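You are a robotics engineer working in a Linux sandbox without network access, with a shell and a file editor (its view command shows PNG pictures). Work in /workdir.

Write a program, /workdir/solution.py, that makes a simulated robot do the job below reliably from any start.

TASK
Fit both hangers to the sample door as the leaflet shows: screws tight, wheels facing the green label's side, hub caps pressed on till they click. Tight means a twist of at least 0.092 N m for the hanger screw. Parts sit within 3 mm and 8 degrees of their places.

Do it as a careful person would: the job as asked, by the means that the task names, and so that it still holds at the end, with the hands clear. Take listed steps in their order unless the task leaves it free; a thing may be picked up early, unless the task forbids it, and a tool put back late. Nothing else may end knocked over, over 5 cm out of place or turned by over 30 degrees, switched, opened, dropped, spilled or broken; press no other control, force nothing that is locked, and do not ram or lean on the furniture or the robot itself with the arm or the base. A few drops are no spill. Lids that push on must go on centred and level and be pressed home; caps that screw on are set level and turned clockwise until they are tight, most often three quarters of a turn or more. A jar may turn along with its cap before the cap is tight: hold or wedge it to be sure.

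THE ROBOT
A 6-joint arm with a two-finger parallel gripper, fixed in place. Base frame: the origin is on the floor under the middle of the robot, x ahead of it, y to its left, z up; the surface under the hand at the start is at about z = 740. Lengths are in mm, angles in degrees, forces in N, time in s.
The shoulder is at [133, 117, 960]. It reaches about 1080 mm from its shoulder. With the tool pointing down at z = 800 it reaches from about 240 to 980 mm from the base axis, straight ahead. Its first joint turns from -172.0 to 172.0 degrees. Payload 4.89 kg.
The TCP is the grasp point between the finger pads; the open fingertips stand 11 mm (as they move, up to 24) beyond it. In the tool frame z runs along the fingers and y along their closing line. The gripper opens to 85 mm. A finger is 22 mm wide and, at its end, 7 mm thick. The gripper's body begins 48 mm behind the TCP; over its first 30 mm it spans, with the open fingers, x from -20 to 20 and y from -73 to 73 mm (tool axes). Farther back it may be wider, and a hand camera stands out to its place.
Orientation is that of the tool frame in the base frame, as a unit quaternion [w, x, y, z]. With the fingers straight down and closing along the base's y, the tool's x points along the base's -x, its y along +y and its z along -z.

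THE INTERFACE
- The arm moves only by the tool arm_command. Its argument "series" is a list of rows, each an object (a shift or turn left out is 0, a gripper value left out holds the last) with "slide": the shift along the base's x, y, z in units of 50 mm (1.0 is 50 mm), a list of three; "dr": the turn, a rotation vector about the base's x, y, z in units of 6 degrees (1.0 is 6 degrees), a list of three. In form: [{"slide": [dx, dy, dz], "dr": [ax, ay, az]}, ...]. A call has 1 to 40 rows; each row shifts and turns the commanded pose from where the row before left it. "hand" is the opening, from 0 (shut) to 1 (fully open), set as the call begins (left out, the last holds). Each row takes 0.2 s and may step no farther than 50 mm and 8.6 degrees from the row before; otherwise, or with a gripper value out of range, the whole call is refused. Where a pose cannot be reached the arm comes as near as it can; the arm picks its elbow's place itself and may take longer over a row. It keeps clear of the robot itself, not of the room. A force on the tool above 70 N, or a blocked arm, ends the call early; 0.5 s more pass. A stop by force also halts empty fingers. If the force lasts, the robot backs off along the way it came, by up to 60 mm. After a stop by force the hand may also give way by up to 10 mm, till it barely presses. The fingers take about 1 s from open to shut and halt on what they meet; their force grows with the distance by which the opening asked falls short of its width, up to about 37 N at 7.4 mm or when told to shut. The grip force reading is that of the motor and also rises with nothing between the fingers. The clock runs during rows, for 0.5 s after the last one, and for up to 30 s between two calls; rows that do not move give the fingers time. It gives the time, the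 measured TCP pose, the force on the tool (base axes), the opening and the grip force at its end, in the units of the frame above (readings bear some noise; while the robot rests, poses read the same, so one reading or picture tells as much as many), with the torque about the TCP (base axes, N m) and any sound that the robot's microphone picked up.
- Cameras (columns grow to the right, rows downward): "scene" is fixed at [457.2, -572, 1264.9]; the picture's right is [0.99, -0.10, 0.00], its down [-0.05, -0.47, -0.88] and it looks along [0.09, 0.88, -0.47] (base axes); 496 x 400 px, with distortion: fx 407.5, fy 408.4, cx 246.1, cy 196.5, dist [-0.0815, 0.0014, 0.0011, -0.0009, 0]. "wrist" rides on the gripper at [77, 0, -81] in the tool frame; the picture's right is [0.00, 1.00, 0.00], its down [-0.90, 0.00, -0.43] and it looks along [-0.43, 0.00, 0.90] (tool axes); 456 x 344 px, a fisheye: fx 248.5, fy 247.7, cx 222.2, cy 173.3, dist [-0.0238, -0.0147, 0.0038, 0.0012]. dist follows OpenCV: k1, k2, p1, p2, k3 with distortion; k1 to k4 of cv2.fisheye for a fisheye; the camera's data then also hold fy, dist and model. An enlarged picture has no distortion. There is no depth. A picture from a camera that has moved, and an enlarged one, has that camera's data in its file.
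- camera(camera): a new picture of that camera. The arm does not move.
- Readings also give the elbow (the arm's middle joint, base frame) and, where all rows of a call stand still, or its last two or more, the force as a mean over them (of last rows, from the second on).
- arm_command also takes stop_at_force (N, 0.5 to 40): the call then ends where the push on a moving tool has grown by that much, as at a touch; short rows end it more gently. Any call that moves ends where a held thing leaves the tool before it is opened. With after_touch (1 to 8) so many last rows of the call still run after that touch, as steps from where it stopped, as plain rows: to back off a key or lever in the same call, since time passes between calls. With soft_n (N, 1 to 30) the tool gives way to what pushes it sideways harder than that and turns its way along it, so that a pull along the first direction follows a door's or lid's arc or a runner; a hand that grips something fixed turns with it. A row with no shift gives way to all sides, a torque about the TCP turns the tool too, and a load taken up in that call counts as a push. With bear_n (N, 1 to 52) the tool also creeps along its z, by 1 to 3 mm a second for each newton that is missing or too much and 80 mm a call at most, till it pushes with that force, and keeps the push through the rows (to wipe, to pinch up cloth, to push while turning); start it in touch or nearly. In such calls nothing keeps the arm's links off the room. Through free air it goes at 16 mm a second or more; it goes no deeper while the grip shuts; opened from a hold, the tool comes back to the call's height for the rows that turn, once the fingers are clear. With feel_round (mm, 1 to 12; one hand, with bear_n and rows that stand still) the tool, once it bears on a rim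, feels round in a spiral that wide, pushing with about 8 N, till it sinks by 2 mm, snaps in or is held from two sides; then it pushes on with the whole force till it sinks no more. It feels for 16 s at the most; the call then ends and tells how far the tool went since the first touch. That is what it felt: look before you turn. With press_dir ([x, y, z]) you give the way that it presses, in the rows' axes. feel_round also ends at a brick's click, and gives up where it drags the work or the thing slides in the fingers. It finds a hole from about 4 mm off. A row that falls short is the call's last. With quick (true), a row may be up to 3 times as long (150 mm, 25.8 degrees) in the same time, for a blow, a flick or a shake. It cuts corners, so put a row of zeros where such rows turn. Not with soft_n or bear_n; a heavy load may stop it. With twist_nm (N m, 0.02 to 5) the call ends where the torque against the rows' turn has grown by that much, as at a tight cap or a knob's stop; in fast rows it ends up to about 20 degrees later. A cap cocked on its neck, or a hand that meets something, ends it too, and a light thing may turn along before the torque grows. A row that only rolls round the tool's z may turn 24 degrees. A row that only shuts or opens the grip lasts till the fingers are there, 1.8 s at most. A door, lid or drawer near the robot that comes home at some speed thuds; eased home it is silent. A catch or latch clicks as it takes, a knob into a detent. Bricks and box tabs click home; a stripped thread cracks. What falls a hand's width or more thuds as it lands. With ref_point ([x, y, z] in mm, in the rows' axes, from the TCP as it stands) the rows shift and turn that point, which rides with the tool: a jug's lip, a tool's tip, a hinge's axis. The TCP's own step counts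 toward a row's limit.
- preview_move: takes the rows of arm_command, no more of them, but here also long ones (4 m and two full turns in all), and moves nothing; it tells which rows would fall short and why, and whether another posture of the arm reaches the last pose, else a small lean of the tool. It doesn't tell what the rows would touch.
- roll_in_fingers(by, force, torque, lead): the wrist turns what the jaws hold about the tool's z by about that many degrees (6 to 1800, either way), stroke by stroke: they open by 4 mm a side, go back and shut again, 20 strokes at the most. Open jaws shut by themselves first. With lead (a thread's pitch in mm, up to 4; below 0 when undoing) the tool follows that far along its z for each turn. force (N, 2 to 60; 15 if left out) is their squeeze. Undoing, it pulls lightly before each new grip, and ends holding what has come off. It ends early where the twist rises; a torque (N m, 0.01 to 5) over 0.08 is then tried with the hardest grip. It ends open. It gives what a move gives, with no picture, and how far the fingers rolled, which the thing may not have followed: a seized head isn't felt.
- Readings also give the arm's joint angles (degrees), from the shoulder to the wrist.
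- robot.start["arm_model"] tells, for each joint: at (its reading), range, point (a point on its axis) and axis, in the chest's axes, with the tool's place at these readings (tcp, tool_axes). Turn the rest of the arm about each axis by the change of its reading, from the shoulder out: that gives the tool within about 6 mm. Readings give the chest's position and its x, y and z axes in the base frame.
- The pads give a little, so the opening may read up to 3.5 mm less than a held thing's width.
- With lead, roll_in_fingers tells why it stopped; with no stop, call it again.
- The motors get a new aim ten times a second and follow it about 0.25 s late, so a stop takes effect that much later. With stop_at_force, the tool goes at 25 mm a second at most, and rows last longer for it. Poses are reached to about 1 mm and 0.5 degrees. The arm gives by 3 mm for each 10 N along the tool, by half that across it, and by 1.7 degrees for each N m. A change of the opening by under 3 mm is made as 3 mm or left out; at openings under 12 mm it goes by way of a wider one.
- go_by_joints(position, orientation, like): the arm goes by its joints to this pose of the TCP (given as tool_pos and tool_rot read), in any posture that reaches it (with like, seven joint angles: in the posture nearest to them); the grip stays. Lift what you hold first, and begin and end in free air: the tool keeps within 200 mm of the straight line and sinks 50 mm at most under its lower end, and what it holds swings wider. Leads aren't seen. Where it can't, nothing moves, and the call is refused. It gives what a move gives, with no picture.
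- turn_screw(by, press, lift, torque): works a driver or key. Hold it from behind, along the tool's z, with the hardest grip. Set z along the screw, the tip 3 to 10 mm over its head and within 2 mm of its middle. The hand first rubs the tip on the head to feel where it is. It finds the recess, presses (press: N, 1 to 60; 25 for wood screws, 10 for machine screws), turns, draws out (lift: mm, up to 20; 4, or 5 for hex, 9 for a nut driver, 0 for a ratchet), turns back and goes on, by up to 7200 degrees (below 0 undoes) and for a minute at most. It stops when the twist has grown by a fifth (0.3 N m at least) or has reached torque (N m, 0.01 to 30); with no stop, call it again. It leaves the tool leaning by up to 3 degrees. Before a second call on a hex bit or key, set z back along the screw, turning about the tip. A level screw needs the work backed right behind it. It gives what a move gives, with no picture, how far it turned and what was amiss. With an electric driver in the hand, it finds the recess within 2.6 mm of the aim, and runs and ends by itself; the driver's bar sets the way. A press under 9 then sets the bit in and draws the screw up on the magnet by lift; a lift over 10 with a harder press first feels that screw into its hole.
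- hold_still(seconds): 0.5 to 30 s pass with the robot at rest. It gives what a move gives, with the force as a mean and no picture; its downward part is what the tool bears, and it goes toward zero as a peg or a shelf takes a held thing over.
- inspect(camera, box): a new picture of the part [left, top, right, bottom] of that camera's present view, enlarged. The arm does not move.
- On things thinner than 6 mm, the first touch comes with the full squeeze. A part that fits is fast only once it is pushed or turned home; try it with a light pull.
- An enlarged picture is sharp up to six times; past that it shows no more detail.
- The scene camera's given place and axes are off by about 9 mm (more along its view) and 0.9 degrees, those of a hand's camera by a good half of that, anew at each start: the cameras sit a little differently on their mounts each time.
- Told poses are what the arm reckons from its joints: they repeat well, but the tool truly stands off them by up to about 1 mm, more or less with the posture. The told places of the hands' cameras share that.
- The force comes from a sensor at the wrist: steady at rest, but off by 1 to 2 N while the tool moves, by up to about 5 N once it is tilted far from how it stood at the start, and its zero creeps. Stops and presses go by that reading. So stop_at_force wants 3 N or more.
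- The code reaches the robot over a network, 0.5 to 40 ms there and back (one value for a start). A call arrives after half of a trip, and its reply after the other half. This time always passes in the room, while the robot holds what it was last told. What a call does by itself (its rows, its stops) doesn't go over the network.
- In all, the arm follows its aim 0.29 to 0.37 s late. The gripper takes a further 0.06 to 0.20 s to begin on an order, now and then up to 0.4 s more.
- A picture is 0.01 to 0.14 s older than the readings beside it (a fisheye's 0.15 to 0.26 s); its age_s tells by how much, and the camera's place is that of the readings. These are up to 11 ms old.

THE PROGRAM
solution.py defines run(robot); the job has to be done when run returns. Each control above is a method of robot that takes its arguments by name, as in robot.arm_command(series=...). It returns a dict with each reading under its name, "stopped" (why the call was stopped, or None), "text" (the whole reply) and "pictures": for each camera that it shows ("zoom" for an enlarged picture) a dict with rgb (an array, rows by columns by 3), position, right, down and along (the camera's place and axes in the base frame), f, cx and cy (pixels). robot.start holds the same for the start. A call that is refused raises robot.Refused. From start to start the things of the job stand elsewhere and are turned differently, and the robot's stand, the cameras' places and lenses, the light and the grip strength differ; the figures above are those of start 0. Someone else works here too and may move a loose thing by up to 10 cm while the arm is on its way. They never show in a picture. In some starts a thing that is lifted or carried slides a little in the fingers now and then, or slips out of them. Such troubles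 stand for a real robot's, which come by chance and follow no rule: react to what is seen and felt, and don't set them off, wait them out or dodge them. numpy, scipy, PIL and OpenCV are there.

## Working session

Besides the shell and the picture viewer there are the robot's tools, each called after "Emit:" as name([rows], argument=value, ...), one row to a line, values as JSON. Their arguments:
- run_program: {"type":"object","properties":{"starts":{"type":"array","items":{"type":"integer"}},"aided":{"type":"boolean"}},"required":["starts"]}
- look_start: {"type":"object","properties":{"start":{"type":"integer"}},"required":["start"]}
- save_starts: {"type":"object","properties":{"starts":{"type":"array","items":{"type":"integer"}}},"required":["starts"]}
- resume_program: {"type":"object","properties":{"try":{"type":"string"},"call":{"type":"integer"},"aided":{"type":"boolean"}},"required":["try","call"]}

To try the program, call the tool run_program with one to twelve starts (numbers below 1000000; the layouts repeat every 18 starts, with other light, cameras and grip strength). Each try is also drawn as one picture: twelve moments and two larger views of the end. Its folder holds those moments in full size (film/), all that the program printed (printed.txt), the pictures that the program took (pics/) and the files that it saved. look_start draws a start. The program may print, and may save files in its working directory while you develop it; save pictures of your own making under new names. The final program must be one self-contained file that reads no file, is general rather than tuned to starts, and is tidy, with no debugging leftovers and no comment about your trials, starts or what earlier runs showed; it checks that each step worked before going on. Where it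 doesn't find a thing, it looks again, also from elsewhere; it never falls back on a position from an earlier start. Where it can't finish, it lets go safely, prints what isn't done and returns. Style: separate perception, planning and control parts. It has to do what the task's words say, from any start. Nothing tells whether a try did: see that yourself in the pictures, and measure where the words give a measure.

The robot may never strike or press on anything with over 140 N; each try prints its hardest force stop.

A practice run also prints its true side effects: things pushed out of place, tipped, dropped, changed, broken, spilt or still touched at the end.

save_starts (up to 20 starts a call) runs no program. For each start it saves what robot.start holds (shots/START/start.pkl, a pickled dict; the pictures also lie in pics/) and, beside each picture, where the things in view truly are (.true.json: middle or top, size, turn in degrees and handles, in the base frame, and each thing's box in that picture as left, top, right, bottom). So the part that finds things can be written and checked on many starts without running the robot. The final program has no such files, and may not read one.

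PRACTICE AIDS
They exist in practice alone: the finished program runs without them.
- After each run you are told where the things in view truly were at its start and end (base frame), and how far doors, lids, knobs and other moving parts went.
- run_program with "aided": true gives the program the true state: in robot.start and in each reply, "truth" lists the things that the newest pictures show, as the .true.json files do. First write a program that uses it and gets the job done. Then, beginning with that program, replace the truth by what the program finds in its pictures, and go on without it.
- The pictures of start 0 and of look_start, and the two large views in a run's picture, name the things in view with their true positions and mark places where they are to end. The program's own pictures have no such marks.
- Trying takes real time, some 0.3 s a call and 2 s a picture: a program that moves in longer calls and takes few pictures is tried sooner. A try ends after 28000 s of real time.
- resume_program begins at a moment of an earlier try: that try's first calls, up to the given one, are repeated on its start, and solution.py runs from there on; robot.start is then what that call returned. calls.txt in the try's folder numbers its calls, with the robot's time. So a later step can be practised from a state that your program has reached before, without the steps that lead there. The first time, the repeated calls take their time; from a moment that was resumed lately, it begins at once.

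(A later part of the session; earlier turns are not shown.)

```bash
cd /workdir && cat src/c_fit.py
```

```text
# =====================================================================================
# Perception: pictures and the fitting of shapes to their edges
# =====================================================================================

def camera_pose(picture):
    axes = np.c_[picture["right"], picture["down"], picture["along"]]
    return pose(picture["position"], Rotation.from_matrix(axes).as_matrix())


def lens_pixels(picture, local):
    """Pixels of points given in the camera's own axes, with the lens's distortion."""
    x, y, z = np.atleast_2d(local).T
    k = picture.get("dist", np.zeros(5))
    if picture.get("model") == "fisheye":
        r = np.maximum(np.hypot(x, y), 1e-9)
        t = np.arctan2(r, z)
        scale = t * (1 + k[0] * t ** 2 + k[1] * t ** 4 + k[2] * t ** 6 + k[3] * t ** 8) / r
    else:
        z = np.maximum(z, 1e-6)
        r2 = np.minimum((x * x + y * y) / (z * z), 2.0)
        scale = (1 + k[0] * r2 + k[1] * r2 ** 2) / z
    return np.c_[picture["f"] * x * scale + picture["cx"], picture.get("fy", picture["f"]) * y * scale + picture["cy"]]


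class View:
    """An undistorted picture, the camera's pose, and the things known to stand in its way."""

    def __init__(self, picture, tool, mount, blockers=()):
        self.rgb = np.ascontiguousarray(picture["rgb"], dtype=np.uint8)
        self.tool, self.T = tool, tool @ mount
        self.f, self.centre = picture["f"], np.array([picture["cx"], picture["cy"]])
        self.size = np.array(self.rgb.shape[1::-1])
        self.blockers = list(blockers)
        self._slopes, self._covers, self._heeded = {}, {}, None

    @property
    def eye(self):
        return self.T[:3, 3]

    def pixels(self, points):
        local = (np.asarray(points, float) - self.eye) @ self.T[:3, :3]
        return local[..., :2] / np.maximum(local[..., 2:], 1.0) * self.f + self.centre

    def rays(self, pixels):
        flat = (np.asarray(pixels, float) - self.centre) / self.f
        return np.concatenate([flat, np.ones_like(flat[..., :1])], axis=-1) @ self.T[:3, :3].T

    def on_level(self, pixels, z):
        rays = self.rays(pixels)
        return self.eye + rays * ((z - self.eye[2]) / np.minimum(rays[..., 2:], -1e-3))

    def scale(self, point):
        """Pixels for each mm at that point."""
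        return self.f / max((point - self.eye) @ self.T[:3, 2], 1.0)

    def inside(self, pixels, margin=0):
        return ((pixels >= margin) & (pixels <= self.size - 1 - margin)).all(-1)

    def blocked(self, points):
        hidden = np.zeros(len(points), bool)
        for shape, T, margin in self.blockers:
            back = inv(T)
            hidden |= shape.hides(carry(back, points), carry(back, self.eye), margin)
        return hidden

    def sample(self, image, pixels):
        pixels = np.asarray(pixels, np.float32)
        flat = pixels.reshape(-1, 2)
        padded = np.zeros((-(-len(flat) // 1024) * 1024 or 1024, 2), np.float32)
        padded[:len(flat)] = flat
        out = cv2.remap(image, padded.reshape(-1, 1024, 2), None, cv2.INTER_LINEAR, borderMode=cv2.BORDER_REPLICATE)
        return out.reshape(len(padded), -1)[:len(flat)].reshape(pixels.shape[:-1] + image.shape[2:])

    def slopes(self, blur):
        """Colour gradients in the log domain (scaled to the step's height), and their noise level."""
        if blur not in self._slopes:
            level = cv2.GaussianBlur(np.log(self.rgb.astype(np.float32) + 25), (0, 0), blur)
            grey = level.mean(2, keepdims=True)
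            level = grey + 1.5 * (level - grey)
            gain = 2.5 * np.hypot(blur, 1.0) / 8 / np.sqrt(3)
            gx, gy = (cv2.Sobel(level, cv2.CV_32F, *d, scale=gain) for d in ((1, 0), (0, 1)))
            self._slopes[blur] = gx, gy, float(np.median(np.sqrt((gx * gx + gy * gy).sum(2))))
        return self._slopes[blur]

    def edge_strength(self, pixels, normals, blur):
        """0 to 1: how clearly an edge with these normals passes through these pixels."""
        gx, gy, noise = self.slopes(blur)
        gx, gy = self.sample(gx, pixels), self.sample(gy, pixels)
        nx, ny = normals[..., :1].astype(np.float32), normals[..., 1:].astype(np.float32)
        across = np.sqrt(np.square(gx * nx + gy * ny).sum(-1))
        along = np.sqrt(np.square(gy * nx - gx * ny).sum(-1))
        step = np.maximum(across - along - 0.5 * noise, 0)
        heeded = 1.0 if self._heeded is None else self.sample(self._heeded, pixels)
        return step / (step + 0.05 + noise) * self.inside(pixels, 2) * heeded

    def mute(self, things):
        """From now on, give little weight to the edges that these things explain."""
        lines = np.zeros(self.rgb.shape[:2], np.uint8)
        for thing in things:
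            _, pixels, normals, lengths = self.outline(thing.shape, thing.T)
            half = normals[:, ::-1] * [1, -1] * lengths[:, None] / 2
            cv2.polylines(lines, list(np.stack([pixels - half, pixels + half], 1).round().astype(np.int32)), False, 1)
        self._heeded = np.where(grown(lines, 3.5), 0.4, 1.0).astype(np.float32)

    def outline(self, shape, T):
        """The edge samples of a shape that show here: own-frame points, pixels, normals and weights."""
        index = shape.visible(carry(inv(T), self.eye))
        index = index[~self.blocked(carry(T, shape.points[index]))]
        points = carry(T, shape.points[index])
        pixels = self.pixels(points)
        run = self.pixels(points + shape.tangents[index] @ T[:3, :3].T * shape.lengths[index, None]) - pixels
        keep = self.inside(pixels, 3)
        normals = unit(run[keep, ::-1] * [1, -1])
        return shape.points[index[keep]], pixels[keep], normals, np.linalg.norm(run[keep], axis=1)

    def within(self, mask, points):
        """Which of the points show inside a mask."""
        pixels = self.pixels(points)
        return self.inside(pixels) & (self.sample(mask.astype(np.float32), pixels) > 0.5)

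    def silhouette(self, shape, T, grow=0):
        mask = np.zeros(self.rgb.shape[:2], np.uint8)
        for solid in shape.solids:
            points = carry(T, solid)
            if ((points - self.eye) @ self.T[:3, 2]).max() > 1:
                corners = np.clip(self.pixels(points), -3e4, 3e4).round().astype(np.int32)
                cv2.fillConvexPoly(mask, cv2.convexHull(corners), 1)
        return grown(mask, grow)

    def covered(self):
        """The mask of the things known to stand in the way, with a seam round them."""
        key = len(self.blockers), self.T.tobytes()
        if key not in self._covers:
            margins = [2 + (2.5 + margin) * min(self.scale(carry(T, shape.middle)), 5) for shape, T, margin in self.blockers]
            self._covers[key] = np.any([self.silhouette(*blocker[:2], m) for blocker, m in zip(self.blockers, margins)], axis=0)
        return self._covers[key]


def grown(mask, pixels):
    """The mask widened by so many pixels, or narrowed where negative."""
    mask = mask.astype(np.uint8)
    if pixels > 0:
        return cv2.distanceTransform(1 - mask, cv2.DIST_L2, 3) <= pixels
    if pixels < 0:
        return cv2.distanceTransform(mask, cv2.DIST_L2, 3) > -pixels
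    return mask > 0


def match_edges(view, shape, T, reach):
    """For each edge sample, the likeliest picture edge within reach (mm) across it."""
    points, pixels, normals, lengths = view.outline(shape, T)
    scale = view.scale(carry(T, shape.middle))
    span = max(reach * scale, 2.0)
    steps = np.arange(-np.ceil(span) - 1, np.ceil(span) + 1.5)
    blur = 1.0 if span < 8 else 1.6
    profile = view.edge_strength(pixels[:, None] + steps[:, None] * normals[:, None], normals[:, None], blur)
    before, here, after = profile[:, :-2], profile[:, 1:-1], profile[:, 2:]
    merit = here * (here >= before) * (here > after) * np.exp(-(steps[1:-1] / span) ** 2)
    best = merit.argmax(1) if len(points) else np.zeros(0, int)
    a, b, c = (v[np.arange(len(best)), best] for v in (before, here, after))
    offset = steps[1:-1][best] + np.clip(0.5 * (a - c) / np.minimum(a - 2 * b + c, -1e-6), -0.5, 0.5)
    found = merit.max(1, initial=0) > 0.05
    weights = b * lengths / scale
    return points[found], (pixels + offset[:, None] * normals)[found], normals[found], weights[found], scale


def edge_misfit(view, T, matches):
    points, targets, normals, _, scale = matches
    return ((view.pixels(carry(T, points)) - targets) * normals).sum(1) / scale


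def edge_support(view, shape, T):
    """For each piece of the shape's outline: the strength of the picture's edge there, its length in mm and its normal."""
    _, pixels, normals, lengths = view.outline(shape, T)
    scale = view.scale(carry(T, shape.middle))
    near = pixels[:, None] + np.array([[-1.0], [0.0], [1.0]]) * max(0.7, 0.12 * scale) * normals[:, None]
    return view.edge_strength(near, normals[:, None], 1.0).max(1, initial=0), lengths / scale, normals


def edge_score(views, shape, T):
    """Mean strength of the picture's edges along the shape's outline, and that outline's length in mm."""
    strengths, lengths, _ = map(np.concatenate, zip(*(edge_support(view, shape, T) for view in views)))
    return strengths @ lengths / max(lengths.sum(), 1e-6), lengths.sum()


def all_round_score(view, shape, T):
    """Like the edge score, but edges of all directions count alike, and a short outline counts less."""
    strengths, lengths, normals = edge_support(view, shape, T)
    weights = lengths / ((np.abs(normals @ normals.T) > 0.93) @ lengths + shape.radius / 2)
    return strengths @ weights / max(weights.sum(), 1e-6) * min(1.0, lengths.sum() / (4.5 * shape.radius))


def fit_pose(views, shape, T, spread, axes=np.eye(3), reaches=(2.0, 1.2, 0.7, 0.4, 0.3)):
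    """Refine a pose. spread: how far it may plausibly shift along and turn about the given axes."""
    spread = np.asarray(spread, float)
    free = np.flatnonzero(spread > 0)
    pivot = pose(carry(T, shape.middle), axes)
    local = inv(pivot) @ T

    def at(x):
        return pivot @ small_pose(x) @ local

    x = np.zeros(6)
    for reach in reaches:
        matches = [match_edges(view, shape, at(x), reach) for view in views]
        weights = np.concatenate([m[3] for m in matches])
        if len(weights) < 6:
            break

        def misfit(x):
            moved = at(x)
            return np.concatenate([edge_misfit(view, moved, m) for view, m in zip(views, matches)])

        slope = np.array([misfit(x + 0.01 * np.eye(6)[i]) - misfit(x) for i in free]).T / 0.01
        for _ in range(4):
            error = misfit(x)
            w = weights / (1 + (error / (0.35 * reach)) ** 2) / 0.3 ** 2
            prior = 1 / spread[free] ** 2
            x[free] -= np.linalg.solve((slope.T * w) @ slope + np.diag(prior), slope.T @ (w * error) + prior * x[free])
    return at(x)


def slide_search(views, shape, T, u, v, reach, step):
    """The best shift of a pose along two directions, by the strength of the edges met, and its score."""
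    ticks = [np.arange(-(r // s), r // s + 1) * s for r, s in zip(np.broadcast_to(reach, 2), np.broadcast_to(step, 2))]
    shifts = (ticks[0][:, None, None] * u + ticks[1][None, :, None] * v).reshape(-1, 3)
    scores, total = np.zeros(len(shifts)), 1e-6
    for view in views:
        points, _, normals, lengths = view.outline(shape, T)
        if len(points) > 5:
            thin = slice(None, None, max(1, len(points) // 110))
            blur = float(np.clip(round(0.5 * np.min(step) * view.scale(carry(T, points.mean(0)))), 1, 4))
            pixels = view.pixels(carry(T, points[thin]) + shifts[:, None])
            scores += view.edge_strength(pixels, normals[None, thin], blur) @ lengths[thin] / lengths[thin].sum()
            total += 1
    return (shifted(T, shifts[scores.argmax()]) if scores.any() else T), float(scores.max() / total)
```

```bash
cd /workdir && cat src/d_scene.py
```

```text
# =====================================================================================
# Perception: finding the things
# =====================================================================================

SLIVER = 4.3


def tints(view):
    """Log colour channels, balanced so that the picture's greys come out equal."""
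    level = np.log(cv2.GaussianBlur(view.rgb, (0, 0), 0.8).astype(np.float32) + 12)
    tint = level - level.mean(2, keepdims=True)
    flat = tint[::4, ::4].reshape(-1, 3)
    cast = np.zeros(3)
    for _ in range(3):
        off = np.linalg.norm(flat - cast, axis=1)
        cast = np.median(flat[off <= np.median(off)], axis=0)
    return np.moveaxis(level - cast.astype(np.float32), 2, 0)


def patches(mask, join, least):
    """The pixels (column, row) of each connected patch of a mask, the largest first."""
    count, labels = cv2.connectedComponents(grown(mask, join).astype(np.uint8))
    found = [np.argwhere((labels == i) & mask)[:, ::-1].astype(float) for i in range(1, count)]
    return sorted((pixels for pixels in found if len(pixels) >= least), key=len, reverse=True)


def green_labels(view, table):
    """Rough door poses for the green patches that could be its label."""
    red, green, blue = tints(view)
    for pixels in patches((green - red > 0.07) & (green - blue > 0.02) & (2 * green - red - blue > 0.17), 2, 15)[:6]:
        spots = view.on_level(pixels, table + DOOR_HEIGHT + LABEL[:, 2].mean())[:, :2]
        middle = spots.mean(0)
        along = np.linalg.svd(spots - middle, full_matrices=False)[2][0]
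        if 55 < np.ptp(spots @ along) < 150 and norm(middle) < 1200:
            yaw = heading(along) + 180 * (rot(Z, heading(along))[:2, 1] @ (view.eye[:2] - middle) < 0)
            yield pose([*middle, table + DOOR_HEIGHT], rot(Z, yaw)) @ pose([0, -17.5, 0])


def find_door(view, table):
    """The door's pose, or None."""
    for guess in green_labels(view, table):
        tries = [slide_search([view], DOOR, guess @ turned(Z, turn), X, Y, 15, 2.5) for turn in np.arange(-15, 16, 1.5)]
        T = fit_pose([view], DOOR, max(tries, key=lambda found: found[1])[0], (10, 10, 5, 0, 0, 3), reaches=(8, 5, 3, 2))
        if edge_score([view], DOOR, T)[0] > 0.4:
            return T
    return None


def rim_contrast(views, poses, width):
    """For each pose, how much of a leaflet's rim would be seen brighter than what lies round it."""
    across, up = np.linspace(-195, 195, 16), np.linspace(15, 200, 8)
    total = count = 0
    for view in views:
        level = np.log(cv2.GaussianBlur(view.rgb, (0, 0), 0.7).mean(2, dtype=np.float32) + 25)
        level[view.covered()] = np.nan
        level[[0, -1]] = level[:, [0, -1]] = np.nan
        sides = []
        for d in (width, -width):
            rim = np.vstack([np.c_[across, 0 * across, 0 * across + d]] + [np.c_[0 * up + s * (210 - d), 0 * up, up] for s in (-1, 1)])
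            points = carry(LEAFLET_LEAN, rim) @ np.swapaxes(poses[:, :3, :3], 1, 2) + poses[:, None, :3, 3]
            sides.append(view.sample(level, view.pixels(points)))
        step = sides[0] - sides[1]
        total, count = total + np.nansum(np.clip(step / 0.35, -1, 1), axis=1), count + np.isfinite(step).sum(1)
    return total / np.maximum(count, 30)


def find_leaflet(views, door, table):
    """The pose of the leaflet behind the door, or None."""
    T = pose([*carry(door, [0, -230, 0])[:2], table], door[:3, :3])
    for reach, step, width in (((320, 140, 39), (10, 10, 3), 10), ((15, 15, 4.5), (1.5, 1.5, 0.75), 3.5)):
        x, y, yaw = (v.ravel() for v in np.meshgrid(*(np.arange(-r, r + s / 2, s) for r, s in zip(reach, step))))
        poses = np.tile(np.eye(4), (len(x), 1, 1))
        poses[:, :3, :3], poses[:, 0, 3], poses[:, 1, 3] = axis_turns(Z, yaw), x, y
        scores = rim_contrast(views, T @ poses, width)
        T = T @ poses[scores.argmax()]
    return T if scores.max() > 0.5 else None


def find_driver(view, table):
    """The pose of the block with the driver standing in it, or None."""
    red, green, blue = tints(view)
    for pixels in patches((blue - red > 0.45) & (blue - green > 0.2), 2, 60)[:2]:
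        spot = view.on_level(pixels.mean(0), table + 190)
        if len(pixels) > 700 * view.scale(spot) ** 2:
            guess = pose([*spot[:2], table])
            tries = [slide_search([view], PARKED_DRIVER, guess @ turned(Z, yaw), X, Y, 21, 3) for yaw in range(0, 180, 5)]
            T = fit_pose([view], PARKED_DRIVER, max(tries, key=lambda found: found[1])[0], (8, 8, 0, 0, 0, 5), reaches=(5, 3, 2, 1.5))
            score, length = edge_score([view], PARKED_DRIVER, T)
            if score > 0.5 and length > 400:
                return T
    return None


def find_block(view, T, reach):
    """The pose of the empty tool block within reach of a former pose, or None."""
    turns = range(-90, 90, 5) if reach > 10 else [0]
    tries = [slide_search([view], TOOL_BLOCK, T @ turned(Z, yaw), X, Y, reach, 1 + reach / 50) for yaw in turns]
    T = fit_pose([view], TOOL_BLOCK, max(tries, key=lambda found: found[1])[0], (3, 3, 0, 0, 0, 3), reaches=(3, 2, 1.2, 0.7, 0.4, 0.3))
    log('block', T[:3, 3], np.array(edge_score([view], TOOL_BLOCK, T)), draw=(view, TOOL_BLOCK, T))  #DBG
    return T if edge_score([view], TOOL_BLOCK, T)[0] > 0.55 else None


def calibrate(views, told, door):
    """The camera's mount and the door's pose that best explain all these views of the door."""
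    def residuals(x):
        out = [x / [5, 5, 10, 0.7, 0.7, 0.7, 20, 20, 5, 0.1, 0.1, 3] * 0.5]
        for view, found in zip(views, matches):
            view.T = view.tool @ told @ small_pose(x[:6])
            out.append(edge_misfit(view, door @ small_pose(x[6:]), found) * np.sqrt(found[3] / 8))
        return np.concatenate(out)

    x = np.zeros(12)
    for reach in (14, 3, 0):
        matches = []
        for view in views:
            T = door @ small_pose(x[6:])
            if reach:
                T = slide_search([view], DOOR, T, view.T[:3, 0], view.T[:3, 1], reach, 1)[0]
            T = fit_pose([view], DOOR, T, np.array([2, 2, 2, 0.3, 0.3, 0.3]) * (0.3 + reach / 5))
            matches.append(match_edges(view, DOOR, T, 0.35))
        x = least_squares(residuals, x, loss="soft_l1", f_scale=0.1).x
        residuals(x)
    return told @ small_pose(x[:6]), door @ small_pose(x[6:])


def split_table(view, door, table):
    """Masks of the bare table and of the unknown things on it."""
    scale = view.scale(view.on_level(view.size / 2, table))
    spots = carry(inv(door), view.on_level(np.dstack(np.meshgrid(*map(np.arange, view.size))), table))
    shown = ((spots > WORK_SPACE.min(0)) & (spots < WORK_SPACE.max(0))).all(2) & ~view.covered()
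    gx, gy, noise = view.slopes(float(np.clip(round(0.5 * scale), 1, 3)))
    calm = shown & ~grown(grown(np.sqrt((gx * gx + gy * gy).sum(2)) > 0.075 + 2 * noise, 2 * scale), -2 * scale)
    labels, count = ndimage.label(calm)
    if not count:
        return calm, calm
    index = np.arange(1, count + 1)
    areas = ndimage.sum(calm, labels, index) / scale ** 2
    colours = np.array([ndimage.mean(channel, labels, index) for channel in tints(view)]).T
    off = colours - colours[np.argmax(areas / (1 + (np.ptp(colours, axis=1) / 0.1) ** 2))]
    alike = (np.ptp(off, axis=1) < 0.1) & (np.abs(off.mean(1)) < 0.6)
    cut = ndimage.maximum(grown(~np.pad(shown, 1), 2)[1:-1, 1:-1], labels, index)
    bare = np.r_[False, alike & ((areas > 1500) | cut)][labels]
    if not bare.any():
        return bare, bare
    top = cv2.fillConvexPoly(np.zeros(bare.shape, np.uint8), cv2.convexHull(cv2.findNonZero(bare.astype(np.uint8))), 1) > 0
    return bare, thick(grown(top, -5 * scale) & shown & ~bare, 3.5 * scale)


def thick(mask, pixels):
    """The mask without its thin parts."""
    return grown(grown(np.pad(mask, 1), -pixels), pixels)[1:-1, 1:-1]


def pieces(mask):
    labels, count = ndimage.label(mask)
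    return [labels == i for i in range(1, count + 1)]


def footprint(view, blob, table):
    """The pose and the half sizes of the least rectangle on the table round a blob."""
    spots = view.on_level(np.argwhere(blob)[:, ::-1], table + 4)[:, :2]
    middle, size, angle = cv2.minAreaRect(spots.astype(np.float32))
    return pose([*middle, table], rot(Z, angle)), np.array(size) / 2


def lies(view, kind, rest, place, reach, count=3):
    """The likeliest poses of a part that lies in that way within reach of a place on the table."""
    size = kind.shape.radius
    turns = 1 if kind.round and abs(rest[2, 2]) > 0.99 else int(24 + 0.6 * size)
    tries = [slide_search([view], kind.shape, place @ turned(Z, 360 * i / turns) @ rest, place[:3, 0], place[:3, 1], reach, 0.7 + size / 40)
             for i in range(turns)]
    return [T for T, _ in sorted(tries, key=lambda found: -found[1])[:count]]


def likeness(view, kind, T, blob, bare, colours):
    """0 to 1: how much a blob looks like a part at this pose with bare table round it."""
    scale = view.scale(carry(T, kind.shape.middle))
    own = view.silhouette(kind.shape, T)
    body, seam = own & ~view.covered(), grown(own, 8 * scale) & ~grown(own, 5 * scale) & ~view.covered()
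    if body.sum() < 0.5 * own.sum() or not seam.any() or not kind.colour(*np.median(colours[body], axis=0)):
        return 0.0
    whole = grown(own, 5 * scale)[blob].mean() > 0.72
    return edge_score([view], kind.shape, T)[0] * (1 - bare[body].mean()) * min(1.0, bare[seam].mean() / 0.6) - 0.17 * (not whole)


def against_table(view, bare):
    """Redness, yellowness and brightness of each pixel, measured against the bare table."""
    red, green, blue = (channel - np.median(channel[bare] if bare.any() else channel) for channel in tints(view))
    return np.dstack([red - green, green - blue, (red + green + blue) / 3])


def identify(view, blob, bare, table):
    """The thing of a known kind that a blob shows, or None."""
    colours = against_table(view, bare)
    place, halves = footprint(view, blob, table)
    samples = colours[blob][::1 + int(blob.sum()) // 200]
    kinds = [kind for kind in KINDS + BYSTANDERS if np.mean([kind.colour(*c) for c in samples]) > 0.08]
    for usual in (True, False):
        found = []
        for kind in kinds:
            reach = np.clip(halves + 2 - 0.5 * kind.shape.radius, 4 + kind.shape.radius / 8, 40)
            for rest in kind.rests[:1] if usual else kind.rests[1:]:
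                if halves.max() < 0.63 * np.abs(carry(rest, kind.shape.corners)[:, :2]).max():
                    continue
                fits = [fit_pose([view], kind.shape, T, (3, 3, 0, 0, 0, 8), reaches=(2, 1.2, 0.7)) for T in lies(view, kind, rest, place, reach)]
                found += [(likeness(view, kind, T, blob, bare, colours), kind, T) for T in fits]
        score, kind, T = max(found, key=lambda f: f[0] + f[1].shape.radius / 400, default=(0, None, None))
        log('identify', place[:2, 3].round(), halves.round(), usual, {k.name: round(max([f[0] for f in found if f[1] is k] + [0]), 2) for k in kinds})  #DBG
        if score > (0.42 if usual else 0.52):
            return Thing(kind.shape, T, kind)
    return None


def things_at(view, spot, radius, door, table):
    """The parts and other things that show within a radius of a spot."""
    found = []
    for _ in range(4):
        bare, things = split_table(view, door, table)
        near = view.silhouette(Shape([lathe((radius, 0), (radius, 1), n=12)], step=100), pose(spot))
        blobs = [blob for blob in pieces(things) if (blob & near).any()]
        part = next(filter(None, (identify(view, blob, bare, table) for blob in blobs if footprint(view, blob, table)[1].max() < 95)), None)
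        if part is None:
            break
        found.append(part)
        view.blockers.append((part.shape, part.T, 2.0))
    for blob in blobs if part is None else ():
        place, halves = footprint(view, blob, table)
        if halves.min() > SLIVER:
            found.append(Thing(Shape([box(*halves - 1, (0, min(30, 2.2 * halves.min())))], step=100), place))
    return found


def refine_lie(views, kind, T):
    """The best fit among the poses that lie a little shifted and turned from this one."""
    pivot, free = pose(carry(T, kind.shape.middle)), not (kind.round and abs(T[2, 2]) > 0.99)
    turns = np.arange(-6, 7) * np.degrees(0.37 / kind.shape.radius) if free else [0]
    tries = [slide_search(views, kind.shape, pivot @ turned(Z, turn) @ inv(pivot) @ T, X, Y, 3, 0.4) for turn in turns]
    return fit_pose(views, kind.shape, max(tries, key=lambda found: found[1])[0], (2, 2, 0, 0, 0, 3 * free), reaches=(1.2, 0.7, 0.4, 0.3))


def find_lie(views, kind, middle, table):
    """The exact pose of a loose part, however it lies, from close views; None if it is not there."""
    found = []
    for rest in kind.rests:
        for T in lies(views[0], kind, rest, pose([*middle[:2], table]), 5 + kind.shape.radius / 5):
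            T = fit_pose(views, kind.shape, T, (3, 3, 0, 0, 0, 8))
            score, length = edge_score(views, kind.shape, T)
            found.append(((score - 0.3) * length * (1.15 if rest is kind.rests[0] else 1.0), score, T))
    log('lie', kind.name, [(round(f[0]), round(f[1], 2)) for f in (max((f for f in found if np.allclose(f[2][2, :3], r[2, :3], atol=.01)), key=lambda f: f[0]) for r in kind.rests)])  #DBG
    T = refine_lie(views, kind, max(found, key=lambda f: f[0])[2])
    return T if edge_score(views, kind.shape, T)[0] > 0.4 else None


def find_astray(views, kind, place, reach, bench):
    """The score and the pose of the likeliest part on or against other things near a place. The first view is from above."""
    shape, solids, found = kind.shape, [thing for thing in bench.things if thing.kind or thing not in bench.loose], []
    colours = against_table(views[0], split_table(views[0], bench.door, bench.table)[0])
    for view in views:
        view.mute(solids)
    unblocked = copy.copy(views[0])
    unblocked.blockers = []
    for rest in kind.rests[:1] if kind is SCREWS else kind.rests:
        for T in lies(unblocked, kind, rest, place, reach, 6):
            T = fit_pose(views[:1], shape, T, (3, 3, 0, 0, 0, 8))
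            body = views[0].silhouette(shape, T)
            if body.any() and np.mean([kind.colour(*c) for c in colours[body][::40]]) > 0.3:
                ray = unit(views[0].eye - carry(T, shape.middle))
                T = slide_search(views[1:], shape, shifted(T, 10 * ray), ray, X, (16, 0), 1)[0]
                for reaches in ((4, 3, 3, 2), (2, 2, 1.2, 0.7, 0.4)):
                    T = fit_pose(views, shape, T, (3, 3, 3, 10, 10, 8), reaches=reaches)
                if all(thing.gap(carry(T, shape.corners)).min() > -4.5 for thing in solids):
                    found.append((min(all_round_score(view, shape, T) for view in views), T))
    score, T = max(found, key=lambda f: f[0], default=(0.0, place))
    log('astray', kind.name, place[:3, 3].round(), round(score, 2), carry(T, shape.middle), T[2, :3], draw=(views[1], shape, T))  #DBG
    return score, T


def find_in_hand(views, shape, G, centre, width):
    """Where a held shape sits in the tool frame, having perhaps slid or turned between the pads; and the score.

    A shift along the line of sight hardly shows, so it is assumed only where nothing else fits as well,
    the less readily if it takes the grip's centre out of the pads."""
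    tool = views[0].tool
    ray = unit(carry(tool @ G, shape.middle) - views[0].eye)
    across = unit(np.cross(tool[:3, 1], ray))
    axes = np.c_[across, np.cross(ray, across), ray]
    pivot, reaches, askew = pose(carry(G, centre)), (1.2, 0.7, 0.4, 0.3), 4 if shape is SCREW else 0.2
    stride = min(3.0, np.degrees(1.6 / np.hypot(*carry(inv(pivot) @ G, shape.corners)[:, ::2].T).max()))
    turns = [tool @ pivot @ turned(Y, stride * i) @ inv(pivot) @ G for i in range(-12, 13)]
    slid = max((slide_search(views, shape, T, across, ray, 12, (0.6, 1.5)) for T in turns), key=lambda found: found[1])[0]
    guesses = ((tool @ G, 0, 0, 0.2), (tool @ G, 0, 5, askew), (slid, 3, 5, askew))
    fits = [fit_pose(views, shape, T, (1, 0.3, along, 0.2, turn, skew), axes, reaches) for T, along, turn, skew in guesses]
    scores = [edge_score(views, shape, T)[0] for T in fits]
    x, _, z = carry(inv(tool) @ fits[-1], centre)
    pinched = abs(x) < 14 and z < finger_reach(width) + 2
    best = int(np.argmax(scores - np.array([0, 0.025, 0.06 if pinched else 0.2])))
    log('in hand', np.array(scores), best, [(((carry(T, centre) - carry(tool @ G, centre)) @ axes)[::2].round(1), round(turn_vector(inv(tool) @ T @ inv(G))[1], 1)) for T in fits])  #DBG
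    return inv(tool) @ fits[best], scores[best]


def find_fitted(view, shape, home, way, depth):
    """The pose of a part at or short of its home, and the score."""
    side, fits = unit(np.cross(way, home[:3, 3] - view.eye)), []
    for short in np.arange(0, depth + 2, 4):
        start = slide_search([view], shape, shifted(home, -way * short), way, X, (2.5, 0), 0.25)[0]
        T = fit_pose([view], shape, start, (0.5, 0, 1.5, 2, 2, 1), np.c_[side, np.cross(way, side), way])
        score, length = edge_score([view], shape, T)
        fits.append((T, score * ((T - home)[:3, 3] @ way < 2 and length > 3 * shape.radius)))
    return max(fits, key=lambda fit: fit[1])
```

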